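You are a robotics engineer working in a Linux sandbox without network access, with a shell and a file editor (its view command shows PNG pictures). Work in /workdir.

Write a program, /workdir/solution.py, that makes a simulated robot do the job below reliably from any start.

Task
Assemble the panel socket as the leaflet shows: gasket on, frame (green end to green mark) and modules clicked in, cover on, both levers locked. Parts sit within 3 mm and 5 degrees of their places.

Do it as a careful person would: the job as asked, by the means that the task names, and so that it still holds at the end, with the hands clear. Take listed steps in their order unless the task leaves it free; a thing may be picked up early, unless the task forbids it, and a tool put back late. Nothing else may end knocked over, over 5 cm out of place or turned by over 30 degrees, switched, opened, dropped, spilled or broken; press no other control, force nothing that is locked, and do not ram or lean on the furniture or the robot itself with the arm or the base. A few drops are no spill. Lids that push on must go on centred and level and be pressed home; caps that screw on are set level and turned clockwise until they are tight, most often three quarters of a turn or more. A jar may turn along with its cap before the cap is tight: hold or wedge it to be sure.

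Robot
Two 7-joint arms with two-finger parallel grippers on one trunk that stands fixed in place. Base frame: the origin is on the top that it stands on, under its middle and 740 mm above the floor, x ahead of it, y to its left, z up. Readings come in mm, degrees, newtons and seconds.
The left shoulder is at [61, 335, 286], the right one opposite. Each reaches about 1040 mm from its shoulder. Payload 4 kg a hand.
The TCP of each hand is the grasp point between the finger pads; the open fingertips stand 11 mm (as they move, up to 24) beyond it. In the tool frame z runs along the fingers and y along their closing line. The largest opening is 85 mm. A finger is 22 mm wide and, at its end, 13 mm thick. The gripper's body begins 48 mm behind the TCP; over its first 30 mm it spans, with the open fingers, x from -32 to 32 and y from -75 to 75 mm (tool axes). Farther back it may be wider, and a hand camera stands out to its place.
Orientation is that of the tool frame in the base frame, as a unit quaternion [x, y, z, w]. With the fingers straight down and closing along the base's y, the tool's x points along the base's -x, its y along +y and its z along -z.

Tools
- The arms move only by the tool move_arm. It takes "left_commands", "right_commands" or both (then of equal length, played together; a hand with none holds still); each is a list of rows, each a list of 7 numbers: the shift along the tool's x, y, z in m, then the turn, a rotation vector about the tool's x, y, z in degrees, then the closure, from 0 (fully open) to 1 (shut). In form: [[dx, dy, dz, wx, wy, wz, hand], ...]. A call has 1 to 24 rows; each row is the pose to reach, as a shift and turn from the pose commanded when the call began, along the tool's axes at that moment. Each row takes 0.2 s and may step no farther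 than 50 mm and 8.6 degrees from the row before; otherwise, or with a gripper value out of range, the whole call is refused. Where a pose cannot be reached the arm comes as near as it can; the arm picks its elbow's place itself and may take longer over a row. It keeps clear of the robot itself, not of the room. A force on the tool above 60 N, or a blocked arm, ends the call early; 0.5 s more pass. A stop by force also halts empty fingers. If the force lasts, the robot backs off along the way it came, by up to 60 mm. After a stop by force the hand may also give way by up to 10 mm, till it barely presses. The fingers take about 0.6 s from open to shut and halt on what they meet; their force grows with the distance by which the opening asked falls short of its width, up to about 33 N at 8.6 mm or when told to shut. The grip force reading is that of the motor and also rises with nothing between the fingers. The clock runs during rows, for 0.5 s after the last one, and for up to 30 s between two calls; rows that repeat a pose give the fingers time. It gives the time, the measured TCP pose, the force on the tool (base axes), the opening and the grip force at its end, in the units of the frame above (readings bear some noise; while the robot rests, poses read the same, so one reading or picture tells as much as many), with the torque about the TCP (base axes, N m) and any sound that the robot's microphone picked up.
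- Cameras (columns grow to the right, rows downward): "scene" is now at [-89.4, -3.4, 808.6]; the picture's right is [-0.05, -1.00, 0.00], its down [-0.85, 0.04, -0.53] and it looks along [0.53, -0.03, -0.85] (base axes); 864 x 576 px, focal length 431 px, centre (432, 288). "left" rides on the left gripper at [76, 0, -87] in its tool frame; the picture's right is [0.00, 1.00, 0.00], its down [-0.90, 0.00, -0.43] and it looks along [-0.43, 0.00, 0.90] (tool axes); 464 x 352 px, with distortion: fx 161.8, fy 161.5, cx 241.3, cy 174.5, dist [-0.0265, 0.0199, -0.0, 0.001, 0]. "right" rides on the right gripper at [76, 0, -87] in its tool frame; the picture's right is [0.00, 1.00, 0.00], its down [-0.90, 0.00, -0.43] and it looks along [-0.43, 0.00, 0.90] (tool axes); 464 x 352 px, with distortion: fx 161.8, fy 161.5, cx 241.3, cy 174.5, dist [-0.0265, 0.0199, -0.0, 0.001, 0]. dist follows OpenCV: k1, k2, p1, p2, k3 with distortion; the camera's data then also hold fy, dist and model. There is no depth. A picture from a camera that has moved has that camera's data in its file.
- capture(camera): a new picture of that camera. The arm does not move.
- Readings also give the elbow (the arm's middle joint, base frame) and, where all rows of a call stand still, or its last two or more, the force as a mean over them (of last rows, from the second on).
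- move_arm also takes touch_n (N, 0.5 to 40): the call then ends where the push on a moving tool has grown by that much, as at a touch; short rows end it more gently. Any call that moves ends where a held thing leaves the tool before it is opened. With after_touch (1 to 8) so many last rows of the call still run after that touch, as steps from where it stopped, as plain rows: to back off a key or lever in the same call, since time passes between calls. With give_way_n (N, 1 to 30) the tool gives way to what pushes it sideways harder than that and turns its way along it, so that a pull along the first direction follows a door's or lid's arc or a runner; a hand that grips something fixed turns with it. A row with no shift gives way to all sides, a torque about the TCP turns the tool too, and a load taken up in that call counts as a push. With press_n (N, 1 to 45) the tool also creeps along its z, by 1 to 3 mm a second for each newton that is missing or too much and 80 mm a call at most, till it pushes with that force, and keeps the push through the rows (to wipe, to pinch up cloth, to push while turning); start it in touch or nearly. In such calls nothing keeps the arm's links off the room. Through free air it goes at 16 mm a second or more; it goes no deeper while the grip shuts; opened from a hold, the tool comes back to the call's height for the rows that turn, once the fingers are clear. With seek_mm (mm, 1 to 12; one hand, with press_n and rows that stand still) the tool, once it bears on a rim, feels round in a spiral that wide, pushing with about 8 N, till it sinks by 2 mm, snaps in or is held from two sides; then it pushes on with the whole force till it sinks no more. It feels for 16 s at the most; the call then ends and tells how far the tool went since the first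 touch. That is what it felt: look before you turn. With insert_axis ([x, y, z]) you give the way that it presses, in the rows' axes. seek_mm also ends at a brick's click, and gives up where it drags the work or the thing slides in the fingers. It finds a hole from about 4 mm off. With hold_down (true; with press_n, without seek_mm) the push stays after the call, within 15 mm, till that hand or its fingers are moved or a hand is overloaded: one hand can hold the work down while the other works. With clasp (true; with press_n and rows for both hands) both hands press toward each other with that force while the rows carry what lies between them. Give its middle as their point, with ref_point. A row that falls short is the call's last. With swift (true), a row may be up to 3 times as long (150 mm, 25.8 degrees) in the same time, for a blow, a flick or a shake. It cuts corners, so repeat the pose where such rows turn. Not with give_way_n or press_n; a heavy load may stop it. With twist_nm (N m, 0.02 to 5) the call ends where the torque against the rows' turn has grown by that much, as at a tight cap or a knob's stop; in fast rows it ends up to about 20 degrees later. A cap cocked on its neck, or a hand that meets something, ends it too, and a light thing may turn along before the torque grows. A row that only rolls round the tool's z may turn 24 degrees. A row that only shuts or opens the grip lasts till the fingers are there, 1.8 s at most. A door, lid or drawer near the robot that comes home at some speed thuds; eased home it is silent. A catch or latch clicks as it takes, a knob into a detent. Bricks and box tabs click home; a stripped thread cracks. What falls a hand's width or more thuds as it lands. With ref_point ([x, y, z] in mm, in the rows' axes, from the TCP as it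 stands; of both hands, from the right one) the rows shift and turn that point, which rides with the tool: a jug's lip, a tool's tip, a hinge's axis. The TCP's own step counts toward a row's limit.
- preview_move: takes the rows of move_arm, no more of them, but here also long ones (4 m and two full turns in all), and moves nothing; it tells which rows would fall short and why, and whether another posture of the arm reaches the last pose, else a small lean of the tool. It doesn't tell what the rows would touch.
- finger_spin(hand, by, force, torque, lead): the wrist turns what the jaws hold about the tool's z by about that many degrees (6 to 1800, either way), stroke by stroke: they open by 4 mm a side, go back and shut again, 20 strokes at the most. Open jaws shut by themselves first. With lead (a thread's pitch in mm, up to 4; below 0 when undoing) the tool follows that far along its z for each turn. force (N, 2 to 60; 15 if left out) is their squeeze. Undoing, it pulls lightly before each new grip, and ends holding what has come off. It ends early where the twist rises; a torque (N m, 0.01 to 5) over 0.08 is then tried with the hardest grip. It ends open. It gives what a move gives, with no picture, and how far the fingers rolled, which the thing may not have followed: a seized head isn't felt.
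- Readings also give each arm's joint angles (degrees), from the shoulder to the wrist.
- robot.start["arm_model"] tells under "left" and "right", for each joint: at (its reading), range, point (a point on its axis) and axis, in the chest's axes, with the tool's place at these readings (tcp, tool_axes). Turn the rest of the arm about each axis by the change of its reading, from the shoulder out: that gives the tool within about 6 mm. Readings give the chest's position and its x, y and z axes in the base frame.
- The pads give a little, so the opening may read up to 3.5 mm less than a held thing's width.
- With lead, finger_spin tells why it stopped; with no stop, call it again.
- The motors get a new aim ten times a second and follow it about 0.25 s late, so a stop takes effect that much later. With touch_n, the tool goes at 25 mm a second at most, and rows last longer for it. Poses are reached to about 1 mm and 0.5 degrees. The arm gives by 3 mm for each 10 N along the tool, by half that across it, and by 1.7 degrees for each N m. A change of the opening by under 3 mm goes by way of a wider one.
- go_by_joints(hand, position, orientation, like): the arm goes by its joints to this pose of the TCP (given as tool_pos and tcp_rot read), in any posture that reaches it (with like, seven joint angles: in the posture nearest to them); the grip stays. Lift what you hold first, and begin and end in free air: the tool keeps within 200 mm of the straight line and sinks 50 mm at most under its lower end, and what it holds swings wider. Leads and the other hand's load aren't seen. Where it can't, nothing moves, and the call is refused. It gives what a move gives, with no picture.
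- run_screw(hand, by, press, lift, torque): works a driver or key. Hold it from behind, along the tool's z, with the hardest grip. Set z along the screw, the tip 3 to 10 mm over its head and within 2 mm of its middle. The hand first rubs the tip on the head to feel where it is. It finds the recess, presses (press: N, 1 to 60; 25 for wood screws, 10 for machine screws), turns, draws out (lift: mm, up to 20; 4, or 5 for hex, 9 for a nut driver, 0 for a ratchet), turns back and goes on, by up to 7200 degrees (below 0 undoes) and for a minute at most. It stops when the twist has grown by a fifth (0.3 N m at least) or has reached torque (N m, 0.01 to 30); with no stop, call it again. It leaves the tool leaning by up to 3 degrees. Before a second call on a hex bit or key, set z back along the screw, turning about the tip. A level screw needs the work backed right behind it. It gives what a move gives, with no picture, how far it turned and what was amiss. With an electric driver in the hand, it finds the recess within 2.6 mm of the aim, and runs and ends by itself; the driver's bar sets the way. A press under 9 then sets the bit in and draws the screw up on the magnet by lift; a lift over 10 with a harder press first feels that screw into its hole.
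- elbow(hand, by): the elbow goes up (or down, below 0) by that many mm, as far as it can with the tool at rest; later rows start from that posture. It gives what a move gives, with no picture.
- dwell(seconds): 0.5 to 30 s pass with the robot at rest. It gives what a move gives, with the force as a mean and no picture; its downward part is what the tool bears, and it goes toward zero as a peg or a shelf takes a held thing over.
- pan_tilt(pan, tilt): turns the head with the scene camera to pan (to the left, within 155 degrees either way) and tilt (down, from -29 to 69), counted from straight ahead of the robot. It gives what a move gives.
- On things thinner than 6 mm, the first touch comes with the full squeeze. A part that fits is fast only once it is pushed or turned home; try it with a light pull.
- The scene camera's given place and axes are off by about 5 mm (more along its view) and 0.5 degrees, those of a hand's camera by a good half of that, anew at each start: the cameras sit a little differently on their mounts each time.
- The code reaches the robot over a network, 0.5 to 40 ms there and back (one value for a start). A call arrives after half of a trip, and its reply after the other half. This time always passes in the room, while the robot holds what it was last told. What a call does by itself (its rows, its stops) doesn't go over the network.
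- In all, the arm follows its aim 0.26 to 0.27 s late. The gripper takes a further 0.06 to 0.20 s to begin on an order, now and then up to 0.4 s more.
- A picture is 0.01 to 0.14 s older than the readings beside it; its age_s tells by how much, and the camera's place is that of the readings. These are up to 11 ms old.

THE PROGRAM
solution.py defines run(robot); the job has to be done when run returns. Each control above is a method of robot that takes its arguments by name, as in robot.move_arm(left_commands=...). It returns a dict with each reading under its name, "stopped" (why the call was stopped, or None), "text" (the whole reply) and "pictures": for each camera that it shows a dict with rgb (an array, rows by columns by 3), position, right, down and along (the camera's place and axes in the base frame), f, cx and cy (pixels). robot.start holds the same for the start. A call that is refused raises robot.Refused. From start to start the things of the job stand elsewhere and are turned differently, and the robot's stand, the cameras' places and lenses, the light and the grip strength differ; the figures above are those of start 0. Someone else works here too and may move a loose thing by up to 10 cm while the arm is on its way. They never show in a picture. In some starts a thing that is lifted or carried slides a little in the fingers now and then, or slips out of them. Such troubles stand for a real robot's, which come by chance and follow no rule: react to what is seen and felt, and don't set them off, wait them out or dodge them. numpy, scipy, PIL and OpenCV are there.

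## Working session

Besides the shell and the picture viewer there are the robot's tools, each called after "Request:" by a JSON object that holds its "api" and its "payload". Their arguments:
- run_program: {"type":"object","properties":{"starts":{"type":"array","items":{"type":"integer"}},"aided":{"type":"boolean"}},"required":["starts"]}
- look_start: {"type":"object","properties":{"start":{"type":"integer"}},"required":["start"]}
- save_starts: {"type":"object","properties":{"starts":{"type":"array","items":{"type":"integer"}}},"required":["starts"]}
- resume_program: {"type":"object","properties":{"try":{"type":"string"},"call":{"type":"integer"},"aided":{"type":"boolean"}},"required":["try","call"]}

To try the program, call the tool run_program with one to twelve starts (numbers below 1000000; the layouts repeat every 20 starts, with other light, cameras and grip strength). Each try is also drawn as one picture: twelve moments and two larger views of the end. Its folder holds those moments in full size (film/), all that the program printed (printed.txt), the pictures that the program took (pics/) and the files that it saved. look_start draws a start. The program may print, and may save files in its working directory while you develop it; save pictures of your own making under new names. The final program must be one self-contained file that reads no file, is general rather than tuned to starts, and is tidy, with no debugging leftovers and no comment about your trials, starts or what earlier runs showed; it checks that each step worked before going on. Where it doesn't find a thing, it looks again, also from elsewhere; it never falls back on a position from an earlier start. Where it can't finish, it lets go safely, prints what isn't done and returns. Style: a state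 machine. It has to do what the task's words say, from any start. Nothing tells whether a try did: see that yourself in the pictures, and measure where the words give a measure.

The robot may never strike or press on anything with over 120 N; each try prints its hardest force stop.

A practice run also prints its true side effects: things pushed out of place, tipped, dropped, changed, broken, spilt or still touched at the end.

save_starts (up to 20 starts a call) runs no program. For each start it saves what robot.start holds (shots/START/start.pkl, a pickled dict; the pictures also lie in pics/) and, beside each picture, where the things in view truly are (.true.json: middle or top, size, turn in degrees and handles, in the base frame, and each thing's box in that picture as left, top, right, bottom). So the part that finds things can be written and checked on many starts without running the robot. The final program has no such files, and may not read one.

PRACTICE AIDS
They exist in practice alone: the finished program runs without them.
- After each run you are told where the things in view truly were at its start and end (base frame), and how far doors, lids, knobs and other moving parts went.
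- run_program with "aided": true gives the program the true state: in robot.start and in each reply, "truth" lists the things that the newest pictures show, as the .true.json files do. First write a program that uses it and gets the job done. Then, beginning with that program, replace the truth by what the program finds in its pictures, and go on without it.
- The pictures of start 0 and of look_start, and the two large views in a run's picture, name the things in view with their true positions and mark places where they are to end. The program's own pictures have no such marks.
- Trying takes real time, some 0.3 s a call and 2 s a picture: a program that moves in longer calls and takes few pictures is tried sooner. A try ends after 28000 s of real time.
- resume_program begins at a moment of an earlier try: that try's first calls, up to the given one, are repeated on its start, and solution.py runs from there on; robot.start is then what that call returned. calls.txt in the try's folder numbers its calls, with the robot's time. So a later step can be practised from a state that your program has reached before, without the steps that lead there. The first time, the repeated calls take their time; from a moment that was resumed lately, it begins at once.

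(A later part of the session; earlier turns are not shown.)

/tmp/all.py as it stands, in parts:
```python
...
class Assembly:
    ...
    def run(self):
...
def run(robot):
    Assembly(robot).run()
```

View /tmp/v.png

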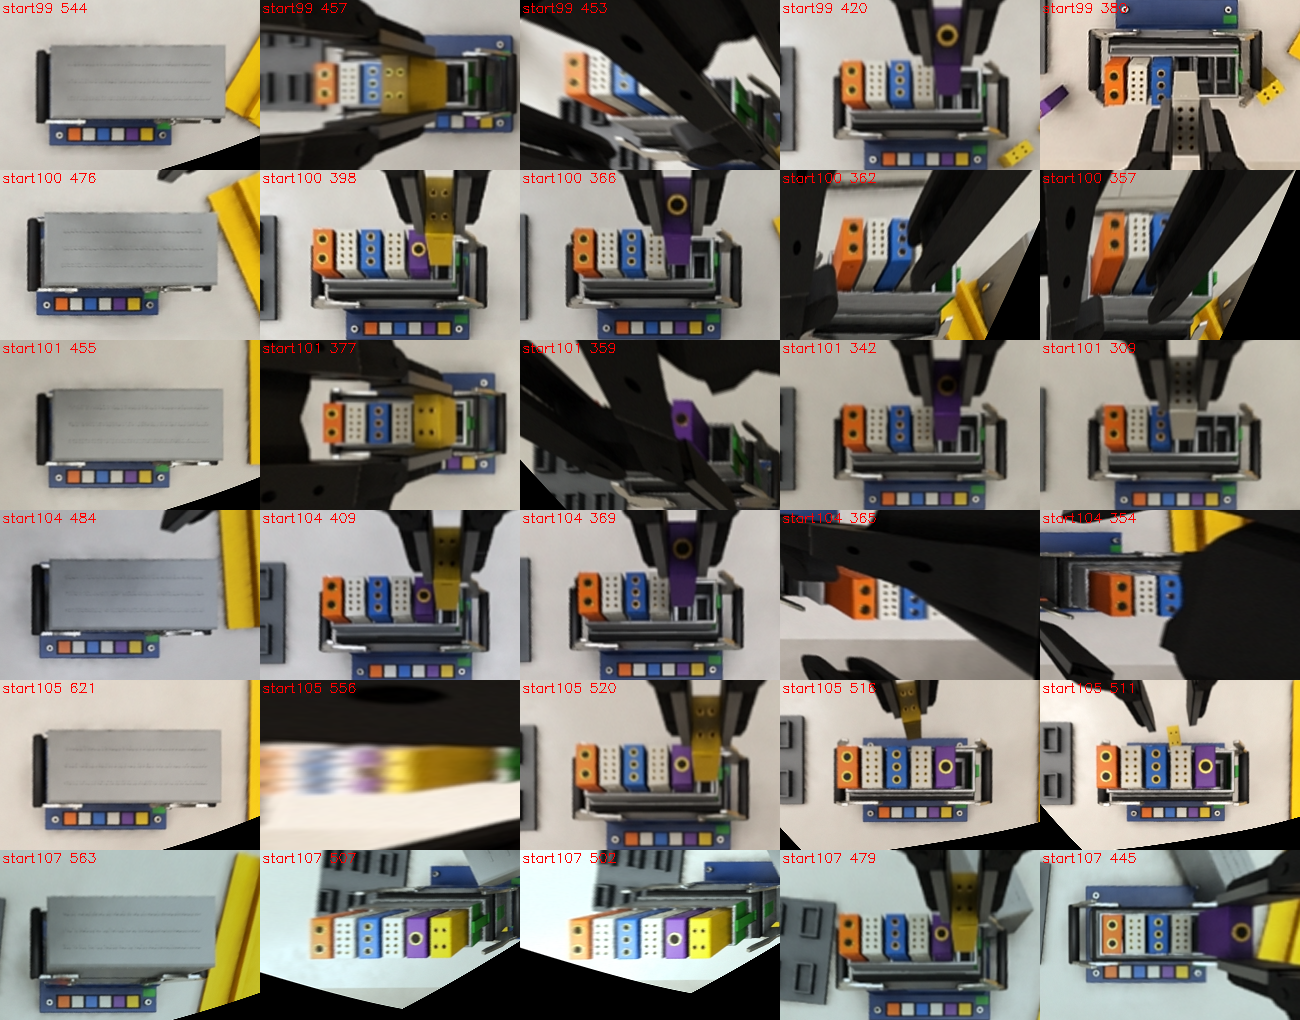

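```bash
cd /workdir; ls runs/041_start105/ runs/041_start105/pics | head -8; ls runs/041_start105/pics/*.png | sed 's/.*\///' | sort -n | tr '\n' ' '; echo; ls runs/041_start106/pics/*.png | sed 's/.*\///' | sort -n | tr '\n' ' '; echo; ls runs/040_start117/pics/*.png | sed 's/.*\///' | sort -n | tr '\n' ' '; echo; cat src/h_assembly.py
```

```text
runs/041_start105/:
calls.txt
film
film.png
pics
printed.txt
solution.py

000_left.png 000_right.png 000_scene.png 010_scene.png 015_left.png 020_left.png 033_right.png 039_right.png 047_right.png 052_right.png 056_right.png 061_right.png 073_left.png 078_left.png 083_left.png 090_left.png 096_left.png 101_left.png 105_left.png 111_left.png 123_right.png 128_right.png 134_right.png 139_right.png 145_right.png 149_right.png 155_right.png 160_right.png 166_right.png 172_right.png 179_right.png 191_right.png 195_right.png 200_right.png 205_right.png 211_right.png 219_right.png 223_right.png 243_right.png 248_right.png 253_right.png 258_right.png 263_right.png 270_right.png 274_right.png 291_right.png 295_right.png 299_right.png 308_right.png 312_right.png 328_right.png 332_right.png 337_right.png 344_right.png 349_right.png 369_right.png 373_right.png 378_right.png 383_right.png 389_right.png 410_right.png 415_right.png 419_right.png 425_right.png 429_right.png 446_right.png 450_right.png 455_right.png 462_right.png 476_right.png 480_right.png 484_right.png 489_right.png 493_right.png 498_right.png 502_right.png 507_right.png 511_right.png 516_right.png 520_right.png 538_right.png 543_right.png 548_right.png 556_right.png 562_right.png 578_right.png 583_right.png 601_left.png 621_right.png 
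000_left.png 000_right.png 000_scene.png 010_scene.png 016_left.png 022_left.png 034_right.png 040_right.png 048_right.png 053_right.png 059_right.png 066_right.png 079_left.png 085_left.png 091_left.png 097_left.png 102_left.png 108_left.png 113_left.png 119_left.png 131_right.png 135_right.png 141_right.png 146_right.png 151_right.png 155_right.png 161_right.png 166_right.png 171_right.png 179_right.png 185_right.png 201_right.png 206_right.png 219_right.png 223_right.png 228_right.png 232_right.png 236_right.png 240_right.png 246_right.png 252_right.png 259_right.png 276_right.png 281_right.png 286_right.png 290_right.png 295_right.png 301_right.png 305_right.png 321_right.png 326_right.png 332_right.png 337_right.png 341_right.png 358_right.png 362_right.png 367_right.png 374_right.png 379_right.png 399_right.png 404_right.png 408_right.png 414_right.png 420_right.png 435_right.png 439_right.png 444_right.png 449_right.png 453_right.png 469_right.png 473_right.png 477_right.png 483_right.png 487_right.png 509_right.png 513_right.png 517_right.png 524_right.png 529_right.png 546_right.png 550_right.png 563_right.png 575_right.png 
000_left.png 000_right.png 000_scene.png 009_scene.png 016_left.png 022_left.png 033_right.png 038_right.png 045_right.png 050_right.png 054_right.png 061_right.png 072_left.png 077_left.png 081_left.png 087_left.png 092_left.png 096_left.png 101_left.png 105_left.png 115_right.png 119_right.png 124_right.png 128_right.png 133_right.png 139_right.png 144_right.png 153_right.png 157_right.png 162_right.png 166_right.png 171_right.png 176_right.png 191_right.png 195_right.png 200_right.png 205_right.png 209_right.png 214_right.png 218_right.png 222_right.png 227_right.png 232_right.png 236_right.png 250_right.png 254_right.png 259_right.png 263_right.png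 267_right.png 272_right.png 278_right.png 299_right.png 303_right.png 307_right.png 312_right.png 317_right.png 330_right.png 334_right.png 339_right.png 344_right.png 348_right.png 363_right.png 367_right.png 371_right.png 376_right.png 380_right.png 394_right.png 398_right.png 402_right.png 408_right.png 412_right.png 425_right.png 429_right.png 434_right.png 439_right.png 449_right.png 453_right.png 463_left.png 467_left.png 475_right.png 480_right.png 484_right.png 489_right.png 493_right.png 498_right.png 502_right.png 516_right.png 520_right.png 524_right.png 529_right.png 533_right.png 550_right.png 554_right.png 566_right.png 577_right.png 


# ======================================================================== the state machine

FAINT, SURE, PLAIN = 0.12, 0.36, 0.5  # ratings: worth a look, enough from near by, enough from afar
SPOTTED = 0.045
TABLE_RADIUS = 480.0
MOST_TROUBLES, MOST_BUMPS, MOST_MOVES, MOST_SEARCHES = 30, 3, 10, 6
OVER_SPOT = 25.0
IN_HAND = np.array([2, 0.7, 0.5, 0.7, 2, 0.7])


class State(Enum):
    UNFOLD = auto()     # both arms out of the head camera's way
    LOCATE = auto()     # find the socket
    LEAFLET = auto()    # find the leaflet, the one tall thing on the table
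    CALIBRATE = auto()  # fit the hand cameras' mounts on the socket, and read its marks
    SURVEY = auto()     # find all else that is on the table
    CHOOSE = auto()     # take up the next step
    SEARCH = auto()     # look anew for a missing part
    LOOK = auto()       # measure the part from near by
    ORIENT = auto()     # tell its top from its other faces
    APPROACH = auto()   # plan a grasp and go to it
    GRASP = auto()
    INSERT = auto()
    PRESS = auto()
    CHECK = auto()
    SET_DOWN = auto()   # put the part on a free spot, to take it again
    LOCK = auto()
    RECOVER = auto()
    FINISH = auto()


class Assembly:
    """Each state is the method of its name, which gives the next state or raises Trouble."""

    def __init__(self, robot):
        self.robot = robot
        self.cell = Cell(robot)
        self.socket = None
        self.steps = None  # those that are left
        self.open_levers = {"lever at the green end": 0, "lever at the plain end": 180}
        self.part = self.plan = None
        self.missing = None  # the kind of part that is searched for
        self.last_seen = {}  # by kind, where a missing part was
        self.searches = Counter()  # by kind, how often it was searched for in vain
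        self.views = []  # the latest pictures of the part
        self.after_grasp = self.after_trouble = State.UNFOLD
        self.troubles = self.moves = self.presses = 0

    @property
    def arm(self):
        return self.cell.arm

    @property
    def step(self):
        return self.steps[0]

    def run(self):
        state = State.UNFOLD
        while state:
            try:
                state = getattr(self, state.name.lower())()
            except (Trouble, self.robot.Refused, ValueError) as trouble:
                print(f"{state.name.lower()}: {trouble}")
                self.troubles += 1
                if state is not State.RECOVER:
                    self.after_trouble = state if state.value < State.CHOOSE.value else State.CHOOSE
                state = State.RECOVER if self.troubles < MOST_TROUBLES + 4 else None
        undone = ["all parts"] if self.steps is None else [step.kind.name for step in self.steps]
        undone += self.open_levers
        print("Not done: " + ", ".join(undone) if undone else "The socket is assembled.")

    # -------------------------------------------------------------------- getting to know the table

    def unfold(self):
        for arm in self.cell.arms:
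            arm.travel([at_height(arm.aim, max(arm.home[2, 3], arm.aim[2, 3]))], FULL_OPENING)
        for arm in sorted(self.cell.arms, key=lambda arm: -arm.sign * arm.pose[1, 3]):
            arm.unfold()
        return State.LOCATE

    def locate(self):
        cell = self.cell
        for pan in (0, 45, -45):
            self.robot.pan_tilt(pan=pan, tilt=55)
            self.arm.rest()
            scene = View(self.robot.capture(camera="scene")["pictures"]["scene"])
            for place in blobs(SOCKET_KIND, np.eye(4), [scene], [], 400 * X, 500, 3):
                views = cell.look(place, 410, (-70,)) + cell.look(place, 410, (70,))
                for socket in find(SOCKET_KIND, views, [], place, 130):
                    if fit_shape(SOCKET, socket.pose, views, LEVEL).support > 0.35:
                        self.socket, self.views = socket, [scene, *views]
                        return State.LEAFLET
        raise Trouble("the socket isn't found")

    def leaflet(self):
        leaflet = find_leaflet(self.views, self.socket)
        for x in (-170, 170):
            self.views += self.cell.look(apply(leaflet.pose, (x, -20 * self.troubles, 0)) * [1, 1, 0], 410)
        leaflet = find_leaflet(self.views, self.socket)
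        if leaflet.rating < 0.25:
            raise Trouble("the leaflet isn't found")
        self.cell.things, self.cell.leaflet, self.cell.floor = [self.socket, leaflet], leaflet, TALLEST_PART
        for arm in self.cell.arms:
            arm.ridge = apply(leaflet.pose, LEAFLET_RIDGE)
        return State.CALIBRATE

    def calibrate(self):
        socket, views = self.socket, []
        for arm in sorted(self.cell.arms, key=lambda arm: arm is not self.arm):
            headings = sorted(yaw_of(socket.pose) + np.arange(0, 360, 90),
                              key=lambda heading: abs(arm.winding(flat(*socket.middle, heading) @ DOWN)))
            for choice, side in ((1, -55), (0, -45), (0, 45), (2, 55)):
                views += self.cell.look(socket.pose[:3, 3] + 50 * Z, 150, (side,), [headings[choice]], [arm])
            fits = []
            for yaw in (0, 180):
                arm.mount = NOMINAL_MOUNT
                fit = fit_shape(SOCKET, socket.pose @ turn(yaw * Z), views, LEVEL, reaches=FROM_COARSE, calibrate=arm)
                fits.append((fit, arm.mount))
            fit, arm.mount = max(fits, key=lambda pair: pair[0].support)
            socket.pose = fit.pose
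            if fit.support < 0.65:
                raise Trouble(f"the {arm.side} camera doesn't show the socket well")
        kinds = [marked_kind(socket, x, views) for x in SLOT_X]
        if None in kinds:
            raise Trouble("the colour marks can't be read")
        self.steps = steps_for(socket.pose, kinds)
        return State.SURVEY

    def overview(self, attempt):
        """Pictures of the whole table round the socket, taken from other places at each attempt."""
        aside = apply(turn(137 * attempt * Z), 70 * X) if attempt else 0
        places = [apply(self.socket.pose, (x, y, 0)) + aside for x in (-280, 0, 280) for y in (-30, 170)]
        headings = yaw_of(self.socket.pose) + np.array([-90, 90])
        return [view for place in sorted(places, key=lambda place: -self.arm.sign * place[1])
                for view in self.cell.look(place, 290, headings=headings)]

    def from_near(self, thing, radius, pictures):
        """The thing as pictures from near by show it within that radius, or None."""
        self.views = self.cell.look_round(thing, count=pictures)
        found = find(thing.kind, self.views, self.cell.bodies(thing), thing.middle, radius, 4, [thing.pose])
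        return found[0] if found and found[0].rating > SURE else None

    def survey(self):
        cell, views = self.cell, self.overview(self.troubles)
        cell.things = [self.socket, cell.leaflet]
        wanted = [BOARD_KIND, STAND_KIND] + [step.kind for step in self.steps]
        for kind in (BOARD_KIND, STAND_KIND, FRAME_KIND, COVER_KIND, GASKET_KIND, *MODULE_KINDS):
            count = wanted.count(kind)
            found = find(kind, views, cell.bodies(), apply(self.socket.pose, 60 * Y), TABLE_RADIUS, 4 * count)
            for thing in [thing for thing in found if thing.rating > FAINT][:count + 2]:
                if kind.loose and (thing.rating < PLAIN or abs(thing.pose[2, 2]) < 0.7):
                    thing = self.from_near(thing, 60, 2)
                cell.things += [thing] if thing else []
                if sum(known.kind is kind for known in cell.things) == count:
                    break
        cell.floor = 0
        return State.CHOOSE

    # -------------------------------------------------------------------- finding a part

    def loose_parts(self):
        return [thing for thing in self.cell.things if thing.kind.loose and not thing.fitted]

    def choose(self):
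        """A part that is missing may be in the way, so it is searched for before its turn as well."""
        if not self.steps:
            return State.LOCK if self.open_levers else State.FINISH
        parts = [part for part in self.loose_parts() if part.kind is self.step.kind]
        for kind in Counter(step.kind for step in self.steps) - Counter(part.kind for part in self.loose_parts()):
            if self.searches[kind] < (MOST_SEARCHES if kind is self.step.kind and not parts else 2):
                self.missing = kind
                return State.SEARCH
        if not parts or self.moves > MOST_MOVES:
            return State.FINISH
        self.part = max(parts, key=lambda part: part.rating + self.step.guides(part.pose))
        return State.LOOK

    def search(self):
        """Looks round the place where the part was last, and every other time over the whole table."""
        cell, kind, attempt = self.cell, self.missing, self.searches[self.missing]
        self.searches[kind] += 1
        cell.floor = TALLEST_FALLEN_PART
        if attempt % 2:
            middle, radius = apply(self.socket.pose, 60 * Y), TABLE_RADIUS
            self.views = self.overview(attempt)
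        else:
            middle, radius = self.last_seen.get(kind, self.socket.middle) * [1, 1, 0] + 40 * Z, 170 + 20 * attempt
            self.views = cell.look_from_all_sides(middle, 250 + 15 * attempt, 12 * attempt)
        cell.floor, self.part = 0, None
        self.follow_neighbours()
        guesses = tumbled_guesses(kind, self.views, cell.bodies(), middle, radius, 10)
        for candidate in find(kind, self.views, cell.bodies(), middle, radius, 8, guesses)[:3]:
            self.part = self.from_near(candidate, 40, 3) if candidate.rating > FAINT / 2 else None
            if self.part:
                cell.things.append(self.part)
                del self.searches[kind]
                return State.ORIENT if kind is self.step.kind else State.CHOOSE
        raise Trouble(f"the {kind.name} isn't found")

    def look(self):
        """A part that has been moved is looked at once more, from over its new place."""
        part = self.part
        for _ in range(2):
            found = self.from_near(part, 120, 2)
            if not found:
                self.cell.things.remove(part)
                self.last_seen[part.kind] = part.middle
                raise Trouble(f"the {part.kind.name} is no longer where it was")
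            moved = np.linalg.norm(found.middle - part.middle) > 20
            part.pose, part.rating = found.pose, found.rating
            if not moved:
                break
        return State.ORIENT

    def orient(self):
        part = self.part
        self.follow_neighbours()
        if part.kind is GASKET_KIND:
            part.pose = max(turned_over(part, 180), key=lambda way: way[2, 2])
        elif part.kind is COVER_KIND:
            self.find_opening(part)
        else:
            self.find_top(part)
        if part.kind is FRAME_KIND:
            self.find_green_end(part)
        return State.APPROACH

    def follow_neighbours(self):
        """Notes where the other loose parts in the latest pictures are now."""
        for thing in self.loose_parts():
            others = self.cell.bodies(thing)
            views = [view for view in self.views if view.shows(thing.swatches, others).mean() > 0.7]
< truncated lines 246-248 >
... [thing.pose])
                    if found and found[0].rating > SURE:
                        thing.pose = found[0].pose

    def find_green_end(self, frame):
        """Turns the frame's pose so that its green end is at +x."""
        others = self.cell.bodies(frame)
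        ways = [frame.pose, frame.pose @ turn(180 * Z)]
        for way in [None, *ways]:
            self.views += [] if way is None else self.cell.look_at_face(frame, way[:3, 0])
            greens = [green_at(pose, self.views, others) for pose in ways]
            if max(greens) > 0.04 + 2 * min(greens):
                frame.pose = ways[np.argmax(greens)]
                return
        raise Trouble("the frame's green end doesn't show")

    def find_top(self, part):
        """Turns the part's pose so that its top is the face with the holes."""
        others = self.cell.bodies(part)
        ways = sorted(turned_over(part, 90 if part.kind.is_module else 180), key=lambda way: -way[2, 2])
        spots = []
        for way in ways:
            if way[2, 2] > -0.7 and holes_on(Thing(part.kind, way), self.views, others) is None:
                self.views += self.cell.look_at_face(part, way[:3, 2])
            spots.append(holes_on(Thing(part.kind, way), self.views, others))
            if way[2, 2] > 0.7 and (spots[-1] or 0) > SPOTTED:
                break
        spots = [1.3 * SPOTTED if value is None else value for value in spots]
        likeliest = [way for way, value in zip(ways, spots) if value == max(spots)]
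        part.pose = best_of(fit_thing(part.kind, way, self.views, others, LEVEL) for way in likeliest).pose

    def find_opening(self, cover):
        """Turns the cover's pose so that its open side is below."""
        others, ways = self.cell.bodies(cover), turned_over(cover, 180)
        for way in ways if abs(cover.pose[2, 2]) < 0.7 else ():
            self.views += self.cell.look_at_face(cover, way[:3, 2])
        cover.pose = best_of(fit_thing(cover.kind, way, self.views, others, LEVEL) for way in ways).pose

    # -------------------------------------------------------------------- taking it

    def approach(self):
        cell, part, step = self.cell, self.part, self.step
        due = part.kind is step.kind
        if due and step.guides(part.pose) and self.presses < 2:
            self.presses += 1
            self.arm.heard_snap = False
            return State.PRESS if step.top else State.CHECK
        if due and self.take_up(fitting_plans(part, step, cell), step.clear - step.release):
            self.after_grasp = State.INSERT
            return State.GRASP
        self.moves += 1
        if self.moves < MOST_MOVES and self.take_up(moving_plans(part, cell, self.socket), OVER_SPOT):
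            self.after_grasp = State.SET_DOWN
            return State.GRASP
        neighbours = [thing for thing in self.loose_parts() if thing is not part and thing.body.gap(part.body) < 60]
        if self.moves < MOST_MOVES and neighbours and due:
            self.part = min(neighbours, key=lambda thing: thing.body.gap(part.body))
            return State.LOOK
        raise Trouble(f"there is no way to take the {part.kind.name}")

    def take_up(self, plans, height):
        """Brings a hand over the part for the first plan that has a way on, to that height over its goal."""
        for self.plan in plans[:MOST_PLANS]:
            arm, grasp = self.plan.arm, self.plan.grasp
            over, tool = self.plan.way_in(self.part)
            goal = self.plan.goal @ grasp.tool
            way_on = self.cell.when_lifted(self.part, arm, tool, grasp.width).route(shift(0, 0, height) @ goal, 0)
            if way_on:
                self.cell.use(arm)
                if self.cell.go(over, self.plan.pick.opening, [tool, *way_on[::len(way_on) // 9 + 1], goal]):
                    return True
        return False

    def grasp(self):
        cell, arm, part, plan = self.cell, self.arm, self.part, self.plan
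        view, others = arm.picture(), cell.bodies(part)
        if view.shows(part.swatches, others).mean() > 0.3:
            fit = fit_shape(part.kind.shape, part.pose, [view], LEVEL, others)
            if fit.support < 0.3 or np.linalg.norm(Thing(part.kind, fit.pose).middle - part.middle) > 6:
                raise Trouble(f"the {part.kind.name} isn't under the hand")
            spread = FREE / 8 if angle_between(part.pose, levelled(part.kind.shape, part.pose)) > 1 else LEVEL
            part.pose = fit_shape(part.kind.shape, fit.pose, [view, *self.views], spread, others).pose
        tool = plan.way_in(part)[-1]
        cell.tried.append(tool)
        if not arm.move(tool, step=5, hold=1, touch_n=10) and distance(arm.pose, tool) > 2.5:
            raise Trouble("the fingers met something beside the part")
        arm.settle(tool, min(0.9, plan.grasp.depth / 8))
        miss = (inverse(arm.pose) @ tool)[:3, 3] * [1, 0, 1]
        arm.move(opening=0)
        if not self.holds():
            raise Trouble(f"the fingers didn't close on the {part.kind.name}")
        cell.things.remove(part)
        cell.held = Thing(part.kind, shift(miss) @ inverse(plan.grasp.tool))
        freed = shift(plan.pick.slide + 2 * Z) @ arm.aim
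        if not arm.move(shift(2 * Z) @ arm.aim, freed, shift(LIFT * Z) @ freed, step=10, touch_n=20) and self.holds():
            arm.move(tool, step=5, touch_n=10)
            self.let_go()
            raise Trouble(f"the {part.kind.name} didn't come free")
        self.inspect()
        return self.after_grasp

    def holds(self):
        return max(self.plan.grasp.least_width - 5, 1) < self.arm.width < self.plan.grasp.width + 2.5

    def inspect(self):
        """Measures how the part sits in the fingers, where it may have slid."""
        view, held = self.arm.picture(), self.cell.held
        if not self.holds():
            raise Trouble(f"the {held.kind.name} has left the fingers")
        tips = fingertip_reach(self.arm.width) * Z

        def fit_from(sag, tilt):
            pose = shift(0, 0, -sag) @ view.tool @ turn_about(tips, tilt * Y) @ held.pose
            return fit_shape(held.kind.shape, pose, [view], IN_HAND, axes=view.tool[:3, :3])

        fit = fit_from(0, 0)
        if not held.kind.is_module:  # too little of a module shows between the fingers to tell how far it hangs out
            sags = np.arange(0, max(self.plan.grasp.depth - 4, 7), 3)
            slid = max((fit_from(sag, tilt) for sag in sags for tilt in (0, -8, 8)), key=lambda fit: fit.support)
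            fit = slid if slid.support > fit.support + 0.12 else fit
        if fit.support > 0.35:
            held.pose = inverse(view.tool) @ fit.pose

    # -------------------------------------------------------------------- putting it

    def tool_for(self, pose, height=0.0):
        """The tool's pose that brings the held part this high over a pose."""
        return shift(0, 0, height) @ pose @ inverse(self.cell.held.pose)

    def height_over(self, pose):
        return (self.arm.pose @ self.cell.held.pose)[2, 3] - pose[2, 3]

    def carry(self, pose, height):
        if not self.cell.go(self.tool_for(pose, height), 0):
            raise Trouble(f"there is no way on with the {self.cell.held.kind.name}")

    def let_go(self):
        """Opens the fingers a little and draws them back; the part stays where it is."""
        cell, arm = self.cell, self.arm
        self.part = Thing(cell.held.kind, arm.pose @ cell.held.pose)
        arm.move(opening=self.plan.grasp.width + RELEASE_MARGIN)
        cell.things.append(self.part)
        cell.held = None
        arm.move(arm.aim @ shift(0, 0, -self.plan.grasp.depth - 20), step=10)

    def lower(self, seat, height):
        """Lowers the held part to that height over its seat, or till it bears on something."""
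        for _ in range(4):
            rest = self.height_over(seat) - height
            if rest < 0.8 or self.arm.force[2] > 6:
                return
            if not self.arm.move(shift(0, 0, -max(rest, 1.5)) @ self.arm.aim, step=1.5, hold=2, touch_n=10):
                return

    def insert(self):
        arm, step = self.arm, self.step
        seat = shift(0, 0, -step.release) @ self.plan.goal
        self.carry(seat, step.clear)
        arm.heard_snap = False
        for _ in range(2):
            self.inspect()
            if arm.move(self.tool_for(seat, step.clear), self.tool_for(seat, step.entry + 3), step=5, touch_n=10):
                arm.settle(self.tool_for(seat, step.entry + 2.5))
                self.lower(seat, step.release)
            if self.holds() and self.height_over(seat) > step.release + 2.5:
                arm.seek(12)
            if self.holds() and self.height_over(seat) < step.release + 2.5:
                self.let_go()
                return State.PRESS if step.top else State.CHECK
            arm.move(shift(0, 0, step.clear - self.height_over(seat)) @ arm.aim, step=10)
        raise Trouble(f"the {step.kind.name} doesn't go in")

    def press(self):
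        """With shut fingers. A part that stands higher than it would in its guide is not pushed."""
        cell, step = self.cell, self.step
        clicked = self.arm.heard_snap
        level = step.seat[2, 3] + step.top + fingertip_reach(0)
        over = cell.reach([(0, arm, at_height(step.seat, level + step.entry + 9) @ turn(yaw * Z) @ DOWN)
                           for arm in cell.arms for yaw in range(0, 360, 90)], 0)
        if over is None:
            raise Trouble(f"the {step.kind.name} can't be reached to be pressed")
        arm = self.arm
        arm.heard_snap, home = clicked, False
        arm.settle(over, 1)
        if arm.move(shift(0, 0, level + step.entry - 6 - arm.pose[2, 3]) @ arm.aim, step=2.5, hold=2, touch_n=4):
            for depth in (6, 10, 13):
                arm.move(at_height(arm.aim, level - depth), step=2.5, hold=2, touch_n=25)
                home = arm.pose[2, 3] < level + 1.5 and arm.force[2] > 5
                if arm.force[2] > 25 or home and (arm.heard_snap or step.kind is COVER_KIND):
                    break
        arm.move(at_height(arm.aim, over[2, 3]))
        if not home:
            raise Trouble(f"the {step.kind.name} doesn't go home")
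        return self.done(step.seat) if step.kind.is_module and arm.heard_snap else State.CHECK

    def check(self):
        part, step = self.part, self.step
        part.pose = min(step.seats(), key=lambda seat: angle_between(seat, part.pose))
        others = [body for body in self.cell.bodies(part) if body.gap(part.body) > -1]
        fit = fit_shape(part.kind.shape, part.pose, self.cell.look_round(part, 150), FREE / 8, others)
        if fit.support < 0.35 or distance(fit.pose, part.pose) > 2.5 or angle_between(fit.pose, part.pose) > 4:
            raise Trouble(f"the {part.kind.name} doesn't sit in its place")
        return self.done(part.pose)

    def done(self, seat):
        self.part.pose, self.part.fitted = seat, True
        self.steps.pop(0)
        self.presses = self.moves = 0
        self.cell.spots.clear()
        return State.CHOOSE

    def set_down(self):
        arm, goal = self.arm, self.plan.goal
        self.carry(goal, OVER_SPOT)
        self.inspect()
        arm.move(self.tool_for(goal, OVER_SPOT), self.tool_for(goal, 5), step=5, touch_n=10)
        arm.move(shift(0, 0, -12) @ arm.aim, step=1, touch_n=4)
        self.let_go()
        self.cell.spots.append(self.part.middle)
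        return State.LOOK if self.part.kind is self.step.kind else State.CHOOSE

    # -------------------------------------------------------------------- the levers

    def lock(self):
        """Takes a lever's bar by its ends and swings it up to its stop."""
        cell = self.cell
        name, yaw = next(iter(self.open_levers.items()))
        end = self.socket.pose @ turn(yaw * Z)
        bars = [apply(turn_about(LEVER_PIVOT, -angle * Y), OPEN_BAR) for angle in np.linspace(0, LEVER_SWING + 3, 10)]
        grips = apply(end @ shift(5, 0, fingertip_reach(LEVER_WIDTH) - 7), bars)
        over = cell.reach([(0, arm, flat(*grips[0] + 85 * Z, yaw_of(end) + half) @ DOWN)
                           for arm in cell.arms for half in (0, 180)], 80)
        if over is None:
            raise Trouble(f"the {name} can't be reached")
        arm = self.arm
        arc = [shift(grip - over[:3, 3]) @ over for grip in grips]
        if not arm.move(arc[0], step=5, hold=1, touch_n=10):
            raise Trouble(f"the fingers met something beside the {name}")
        arm.move(opening=0)
        if abs(arm.width - LEVER_WIDTH) < 4:
            arm.move(*arc[1:], step=2.5, hold=2, touch_n=35)
        arm.move(opening=76)
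        arm.move(at_height(arm.aim, over[2, 3]))
        views = cell.look(apply(end, (55, 0, 80)), 160, fault=lambda eye: abs(apply(inverse(end), eye)[0] - 55) / 8)
        if not views or lever_reach(end, views[0]) > LOCKED_BAR[0] + BAR_RADIUS + 2:
            raise Trouble(f"the {name} isn't locked")
        del self.open_levers[name]
        return State.CHOOSE

    # -------------------------------------------------------------------- trouble, and the end

    def recover(self):
        """Frees the hand. A part that is still held is set down; one that has fallen is searched for."""
        cell, arm = self.cell, self.arm
        arm.rest()
        arm.aim = arm.pose
        if cell.held and not self.holds():
            print(f"recover: the {cell.held.kind.name} has been dropped")
            self.last_seen[cell.held.kind], cell.held = arm.pose[:3, 3], None
        if cell.held:
            if self.after_grasp is State.INSERT and self.find_spot():
                self.after_grasp = State.SET_DOWN
                return State.SET_DOWN
            arm.move(shift(0, 0, -self.height_over(np.eye(4)) - 40) @ arm.aim, step=3, touch_n=5)
            self.let_go()
        elif arm.opening == 0:
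            arm.move(opening=min(arm.width + RELEASE_MARGIN, FULL_OPENING))
        arm.move(at_height(arm.aim, max(arm.aim[2, 3], TALLEST_FALLEN_PART + 30)), step=15)
        cell.park()
        hopeless = self.troubles >= MOST_TROUBLES or sum(arm.bumps for arm in cell.arms) >= MOST_BUMPS
        return State.FINISH if hopeless else self.after_trouble

    def find_spot(self):
        """Changes the plan so that the held part goes to a free spot. Tells whether there is one."""
        cell, arm = self.cell, self.arm
        part = Thing(cell.held.kind, arm.pose @ cell.held.pose)
        goals = holdable(standings(part, cell, self.socket), inverse(cell.held.pose))
        for _, goal in sorted(goals, key=lambda goal: goal[0] + cell.effort(arm, self.tool_for(goal[1]))):
            if arm.strain(self.tool_for(goal)) < 1 and cell.room(self.tool_for(goal, 5), arm.width, cell.bodies()) > 3:
                self.plan.goal = goal
                return True
        return False

    def finish(self):
        self.cell.park()


def run(robot):
    Assembly(robot).run()
```

```bash
cd /workdir; python3 - <<'E'
import cv2,numpy as np
def row(run,ns):
    t=[]
    for n in ns:
        im=cv2.imread(f'runs/{run}/pics/{n:03d}_right.png')
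        im=cv2.resize(im,(325,246)); cv2.putText(im,f'{run[4:]} {n}',(3,14),0,.5,(0,0,255),1); t.append(im)
    return np.hstack(t)
cv2.imwrite('/tmp/w.png',np.vstack([row('041_start105',[455,462,476,480]),row('041_start106',[185,201,206,219]),row('041_start106',[223,228,232,236]),row('040_start117',[205,209,434,439])]))
E
sed -n 415,440p runs/041_start105/calls.txt | tr '\n' ';'
```

```text
415 606.4 s capture;416 608.9 s move_arm;417 609.8 s move_arm;418 610.7 s move_arm;419 613.6 s move_arm;420 614.7 s dwell;421 614.7 s capture;422 614.9 s preview_move;423 618.4 s move_arm;424 619.4 s dwell;425 620.3 s move_arm;426 621.0 s move_arm;427 621.3 s preview_move;428 626.8 s move_arm;429 627.9 s move_arm;430 629.9 s go_by_joints;431 630.4 s preview_move;432 635.8 s move_arm;433 636.7 s move_arm;434 637.7 s dwell;435 637.7 s capture;436 637.9 s preview_move;437 641.1 s move_arm;438 642.1 s dwell;439 642.1 s capture;440 642.5 s preview_move;
```

View /tmp/w.png

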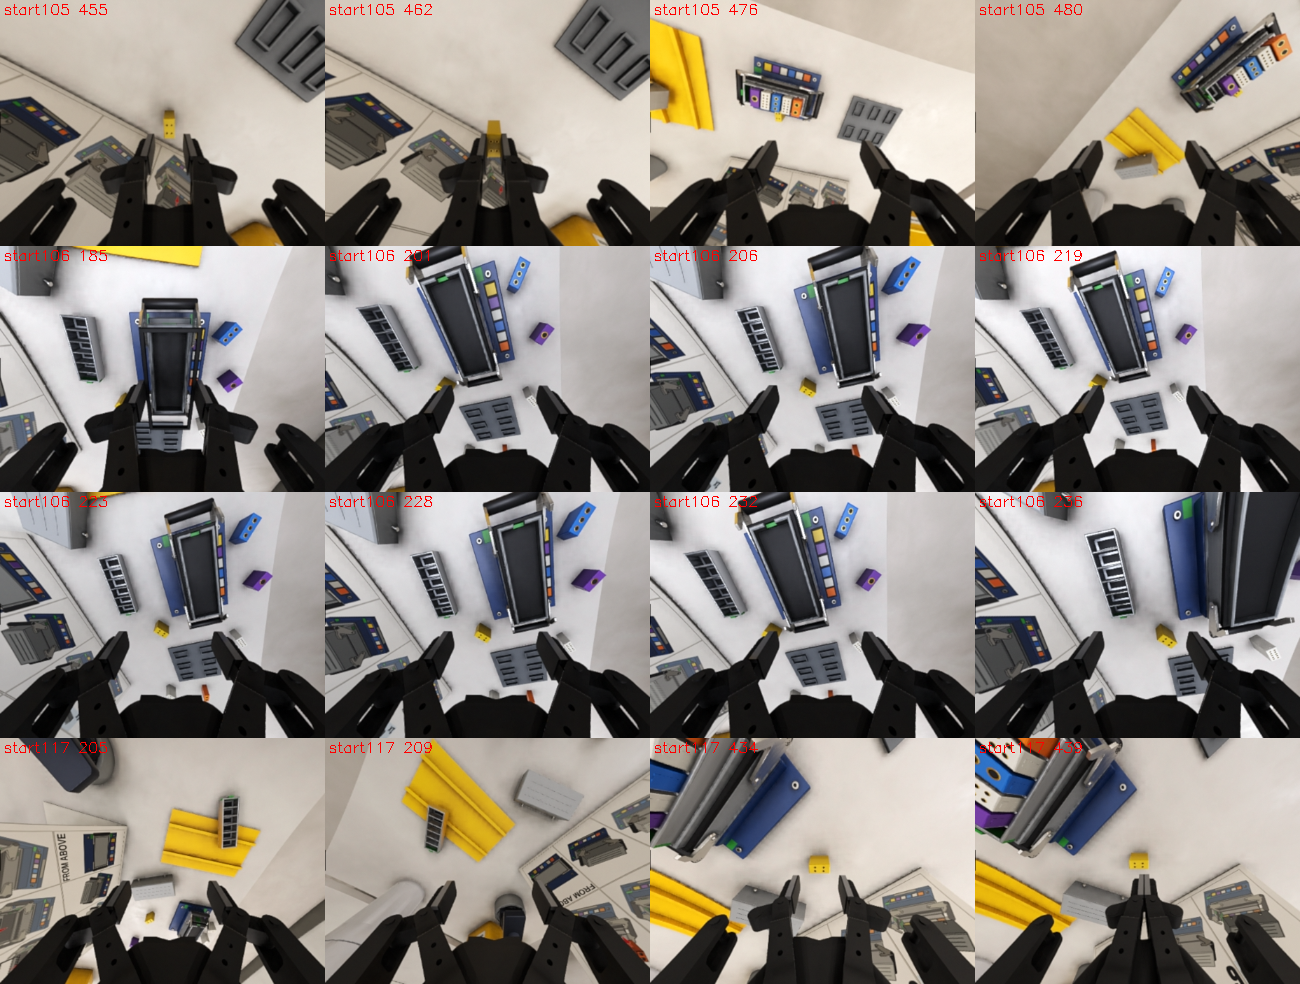

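Request:
{"api": "run_program", "payload": {"starts": [118,122,123,129,130]}}

```text
start 118: the program ran to its end; ended at 696 s after 476 calls; force stops 0; side effects: none; picture: runs/042_start118/film.png
truly, at the start (base frame, mm): gasket middle [278.0, 213.0, 17.0], turned 141.0 degrees; socket cover middle [298.0, -6.0, 21.0], turned 14.0 degrees; module frame middle [172.0, 115.0, 22.0], turned -121.0 degrees; orange power module middle [361.0, -74.0, 17.0], turned 114.0 degrees; white signal module middle [753.0, -202.0, 17.0], turned 118.0 degrees; blue air module middle [361.0, -129.0, 17.0], turned 128.0 degrees; white signal module middle [461.0, -76.0, 17.0], turned 133.0 degrees; purple data module middle [517.0, -78.0, 17.0], turned -148.0 degrees; yellow brake module middle [553.0, -22.0, 17.0], turned 40.0 degrees; module stand middle [605.0, -152.0, 6.0], turned 135.0 degrees; left locking lever middle [511.0, -17.0, 52.0], turned to 45.0 degrees (shut 0.0, open 45.0); right locking lever middle [408.0, 87.0, 52.0], turned to 45.0 degrees (shut 0.0, open 45.0); leaflet middle [227.0, -240.0, 133.0], turned 132.0 degrees; ribbed parts board middle [224.0, 147.0, 7.0], turned 141.0 degrees
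truly, at the end (base frame, mm): gasket middle [460.0, 35.0, 65.0], turned 135.0 degrees; socket cover middle [460.0, 36.0, 88.0], turned 135.0 degrees; module frame middle [459.0, 36.0, 75.0], turned 135.0 degrees; orange power module middle [491.0, 4.0, 84.0], turned 136.0 degrees; white signal module middle [453.0, 42.0, 84.0], turned 135.0 degrees; blue air module middle [466.0, 29.0, 84.0], turned 135.0 degrees; white signal module middle [478.0, 17.0, 84.0], turned 134.0 degrees; purple data module middle [441.0, 54.0, 84.0], turned -45.0 degrees; yellow brake module middle [429.0, 66.0, 84.0], turned -45.0 degrees; connector hood middle [494.0, -719.0, 28.0], turned 140.0 degrees
truly, parts that move: left locking lever turns from 0 (shut) to 45 (open) degrees: 45 at the start, -0 to 45 on the way, 0 at the end; right locking lever turns from 0 (shut) to 45 (open) degrees: 45 at the start, -0 to 45 on the way, 0 at the end
The socket is assembled.

start 122: the program ran to its end; ended at 1386 s after 627 calls; force stops 0; side effects: none; picture: runs/042_start122/film.png
truly, at the start (base frame, mm): gasket middle [261.0, 237.0, 17.0], turned 143.0 degrees; socket cover middle [117.0, 159.0, 30.0], turned 7.0 degrees; module frame middle [401.0, 245.0, 11.0], turned -70.0 degrees; orange power module middle [650.0, 3.0, 17.0], turned -169.0 degrees; white signal module middle [400.0, -37.0, 17.0], turned -158.0 degrees; blue air module middle [484.0, -169.0, 17.0], turned 34.0 degrees; white signal module middle [372.0, 12.0, 17.0], turned -116.0 degrees; purple data module middle [579.0, 48.0, 17.0], turned -56.0 degrees; yellow brake module middle [733.0, -88.0, 17.0], turned -41.0 degrees; leaflet middle [272.0, -271.0, 133.0], turned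 143.0 degrees; right locking lever middle [408.0, 87.0, 52.0], turned to 45.0 degrees (shut 0.0, open 45.0); left locking lever middle [511.0, -17.0, 52.0], turned to 45.0 degrees (shut 0.0, open 45.0); ribbed parts board middle [210.0, 169.0, 7.0], turned 143.0 degrees; module stand middle [605.0, -152.0, 6.0], turned 135.0 degrees
truly, at the end (base frame, mm): gasket middle [460.0, 35.0, 65.0], turned 135.0 degrees; socket cover middle [52.0, 209.0, 21.0], turned 13.0 degrees; module frame middle [459.0, 36.0, 75.0], turned 135.0 degrees; orange power module middle [491.0, 4.0, 84.0], turned 135.0 degrees; white signal module middle [478.0, 17.0, 84.0], turned -45.0 degrees; blue air module middle [466.0, 29.0, 84.0], turned 135.0 degrees; white signal module middle [453.0, 42.0, 84.0], turned -46.0 degrees; purple data module middle [441.0, 54.0, 84.0], turned -45.0 degrees; yellow brake module middle [428.0, 66.0, 84.0], turned -45.0 degrees; connector hood middle [494.0, -719.0, 28.0], turned 140.0 degrees
truly, parts that move: right locking lever turns from 0 (shut) to 45 (open) degrees: 45 at the start, 45 to 45 on the way, 45 at the end; left locking lever turns from 0 (shut) to 45 (open) degrees: 45 at the start, 45 to 45 on the way, 45 at the end
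grasp: the cover isn't under the hand
approach: there is no way to take the cover
approach: there is no way to take the cover
approach: there is no way to take the cover
approach: there is no way to take the cover
approach: there is no way to take the cover
approach: there is no way to take the cover
approach: there is no way to take the cover
approach: there is no way to take the cover
approach: there is no way to take the cover
approach: there is no way to take the cover
approach: there is no way to take the cover
Not done: cover, lever at the green end, lever at the plain end

start 123: the program ran to its end; ended at 865 s after 571 calls; force stops 0; side effects: none; picture: runs/042_start123/film.png
truly, at the start (base frame, mm): gasket middle [340.0, 247.0, 17.0], turned 119.0 degrees; socket cover middle [128.0, 241.0, 23.0], turned 22.0 degrees; module frame middle [419.0, -64.0, 18.0], turned 89.0 degrees; orange power module middle [473.0, -132.0, 17.0], turned 114.0 degrees; white signal module middle [566.0, -1.0, 7.0], turned 118.0 degrees; blue air module middle [575.0, 65.0, 17.0], turned -129.0 degrees; white signal module middle [538.0, 93.0, 17.0], turned -29.0 degrees; purple data module middle [453.0, -188.0, 17.0], turned -120.0 degrees; yellow brake module middle [522.0, -239.0, 17.0], turned -154.0 degrees; right locking lever middle [408.0, 87.0, 52.0], turned to 45.0 degrees (shut 0.0, open 45.0); leaflet middle [259.0, -216.0, 133.0], turned 144.0 degrees; left locking lever middle [511.0, -17.0, 52.0], turned to 45.0 degrees (shut 0.0, open 45.0); module stand middle [605.0, -152.0, 6.0], turned 135.0 degrees; ribbed parts board middle [266.0, 205.0, 7.0], turned 119.0 degrees
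truly, at the end (base frame, mm): gasket middle [460.0, 35.0, 65.0], turned 135.0 degrees; socket cover middle [460.0, 35.0, 88.0], turned 135.0 degrees; module frame middle [459.0, 36.0, 75.0], turned 135.0 degrees; orange power module middle [491.0, 4.0, 84.0], turned 135.0 degrees; white signal module middle [453.0, 42.0, 84.0], turned -46.0 degrees; blue air module middle [466.0, 29.0, 84.0], turned -46.0 degrees; white signal module middle [478.0, 17.0, 84.0], turned -45.0 degrees; purple data module middle [441.0, 54.0, 84.0], turned -45.0 degrees; yellow brake module middle [429.0, 67.0, 84.0], turned -45.0 degrees; connector hood middle [494.0, -719.0, 28.0], turned 140.0 degrees
truly, parts that move: right locking lever turns from 0 (shut) to 45 (open) degrees: 45 at the start, -0 to 45 on the way, 0 at the end; left locking lever turns from 0 (shut) to 45 (open) degrees: 45 at the start, -0 to 45 on the way, 0 at the end
The socket is assembled.

start 129: the simulator could not run this start; take another

start 130: the program ran to its end; ended at 739 s after 463 calls; force stops 0; side effects: none; picture: runs/042_start130/film.png
truly, at the start (base frame, mm): gasket middle [711.0, 138.0, 17.0], turned 67.0 degrees; socket cover middle [522.0, 90.0, 21.0], turned 176.0 degrees; module frame middle [668.0, 266.0, 14.0], turned -157.0 degrees; orange power module middle [345.0, 39.0, 17.0], turned 108.0 degrees; white signal module middle [292.0, -41.0, 17.0], turned 32.0 degrees; blue air module middle [151.0, 12.0, 17.0], turned 33.0 degrees; white signal module middle [584.0, -66.0, 17.0], turned -86.0 degrees; purple data module middle [373.0, -157.0, 20.0], turned 112.0 degrees; yellow brake module middle [235.0, -304.0, 17.0],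 turned 41.0 degrees; leaflet middle [317.0, 264.0, 133.0], turned 56.0 degrees; right locking lever middle [511.0, 16.0, 52.0], turned to 45.0 degrees (shut 0.0, open 45.0); left locking lever middle [408.0, -87.0, 52.0], turned to 45.0 degrees (shut 0.0, open 45.0); ribbed parts board middle [632.0, 171.0, 7.0], turned 67.0 degrees; module stand middle [265.0, -168.0, 6.0], turned 45.0 degrees
truly, at the end (base frame, mm): gasket middle [460.0, -35.0, 65.0], turned 45.0 degrees; socket cover middle [459.0, -36.0, 88.0], turned 45.0 degrees
truly, parts that move: right locking lever turns from 0 (shut) to 45 (open) degrees: 45 at the start, -0 to 45 on the way, 0 at the end; left locking lever turns from 0 (shut) to 45 (open) degrees: 45 at the start, -0 to 45 on the way, -0 at the end
The socket is assembled.
```

```bash
cd /workdir; grep -n -i -E "trial|practice|earlier run|debug|todo|start [0-9]|truth|aided" solution.py; grep -n "print(" solution.py; grep -n "^import\|^from" solution.py; sed -n 1,30p solution.py; cmp solution.py runs/041_start105/solution.py && echo identical
```

```text
1679:                print(f"{state.name.lower()}: {trouble}")
1686:        print("Not done: " + ", ".join(undone) if undone else "The socket is assembled.")
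2108:            print(f"recover: the {cell.held.kind.name} has been dropped")
7:import itertools
8:from collections import Counter
9:from copy import copy
10:from dataclasses import dataclass
11:from enum import Enum, auto
12:from functools import cached_property
14:import cv2
15:import numpy as np
16:from scipy.spatial.transform import Rotation
"""Assembles the panel socket: gasket, frame, six modules, cover, both levers.

The hand cameras find each thing by fitting its known shape to the pictures. For each part a grasp is
planned that is clear of its neighbours both where it lies and where it goes; a part that has no such
grasp is first set down on a free spot. The class Assembly at the end is the state machine.
"""
import itertools
from collections import Counter
from copy import copy
from dataclasses import dataclass
from enum import Enum, auto
from functools import cached_property

import cv2
import numpy as np
from scipy.spatial.transform import Rotation

# ======================================================================== geometry
# Poses are 4x4 matrices; lengths are in mm and angles in degrees.

X, Y, Z = np.eye(3)


def shift(*offset):
    pose = np.eye(4)
    pose[:3, 3] = offset[0] if len(offset) == 1 else offset
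    return pose


def pose_of(position, rotation):
identical
```

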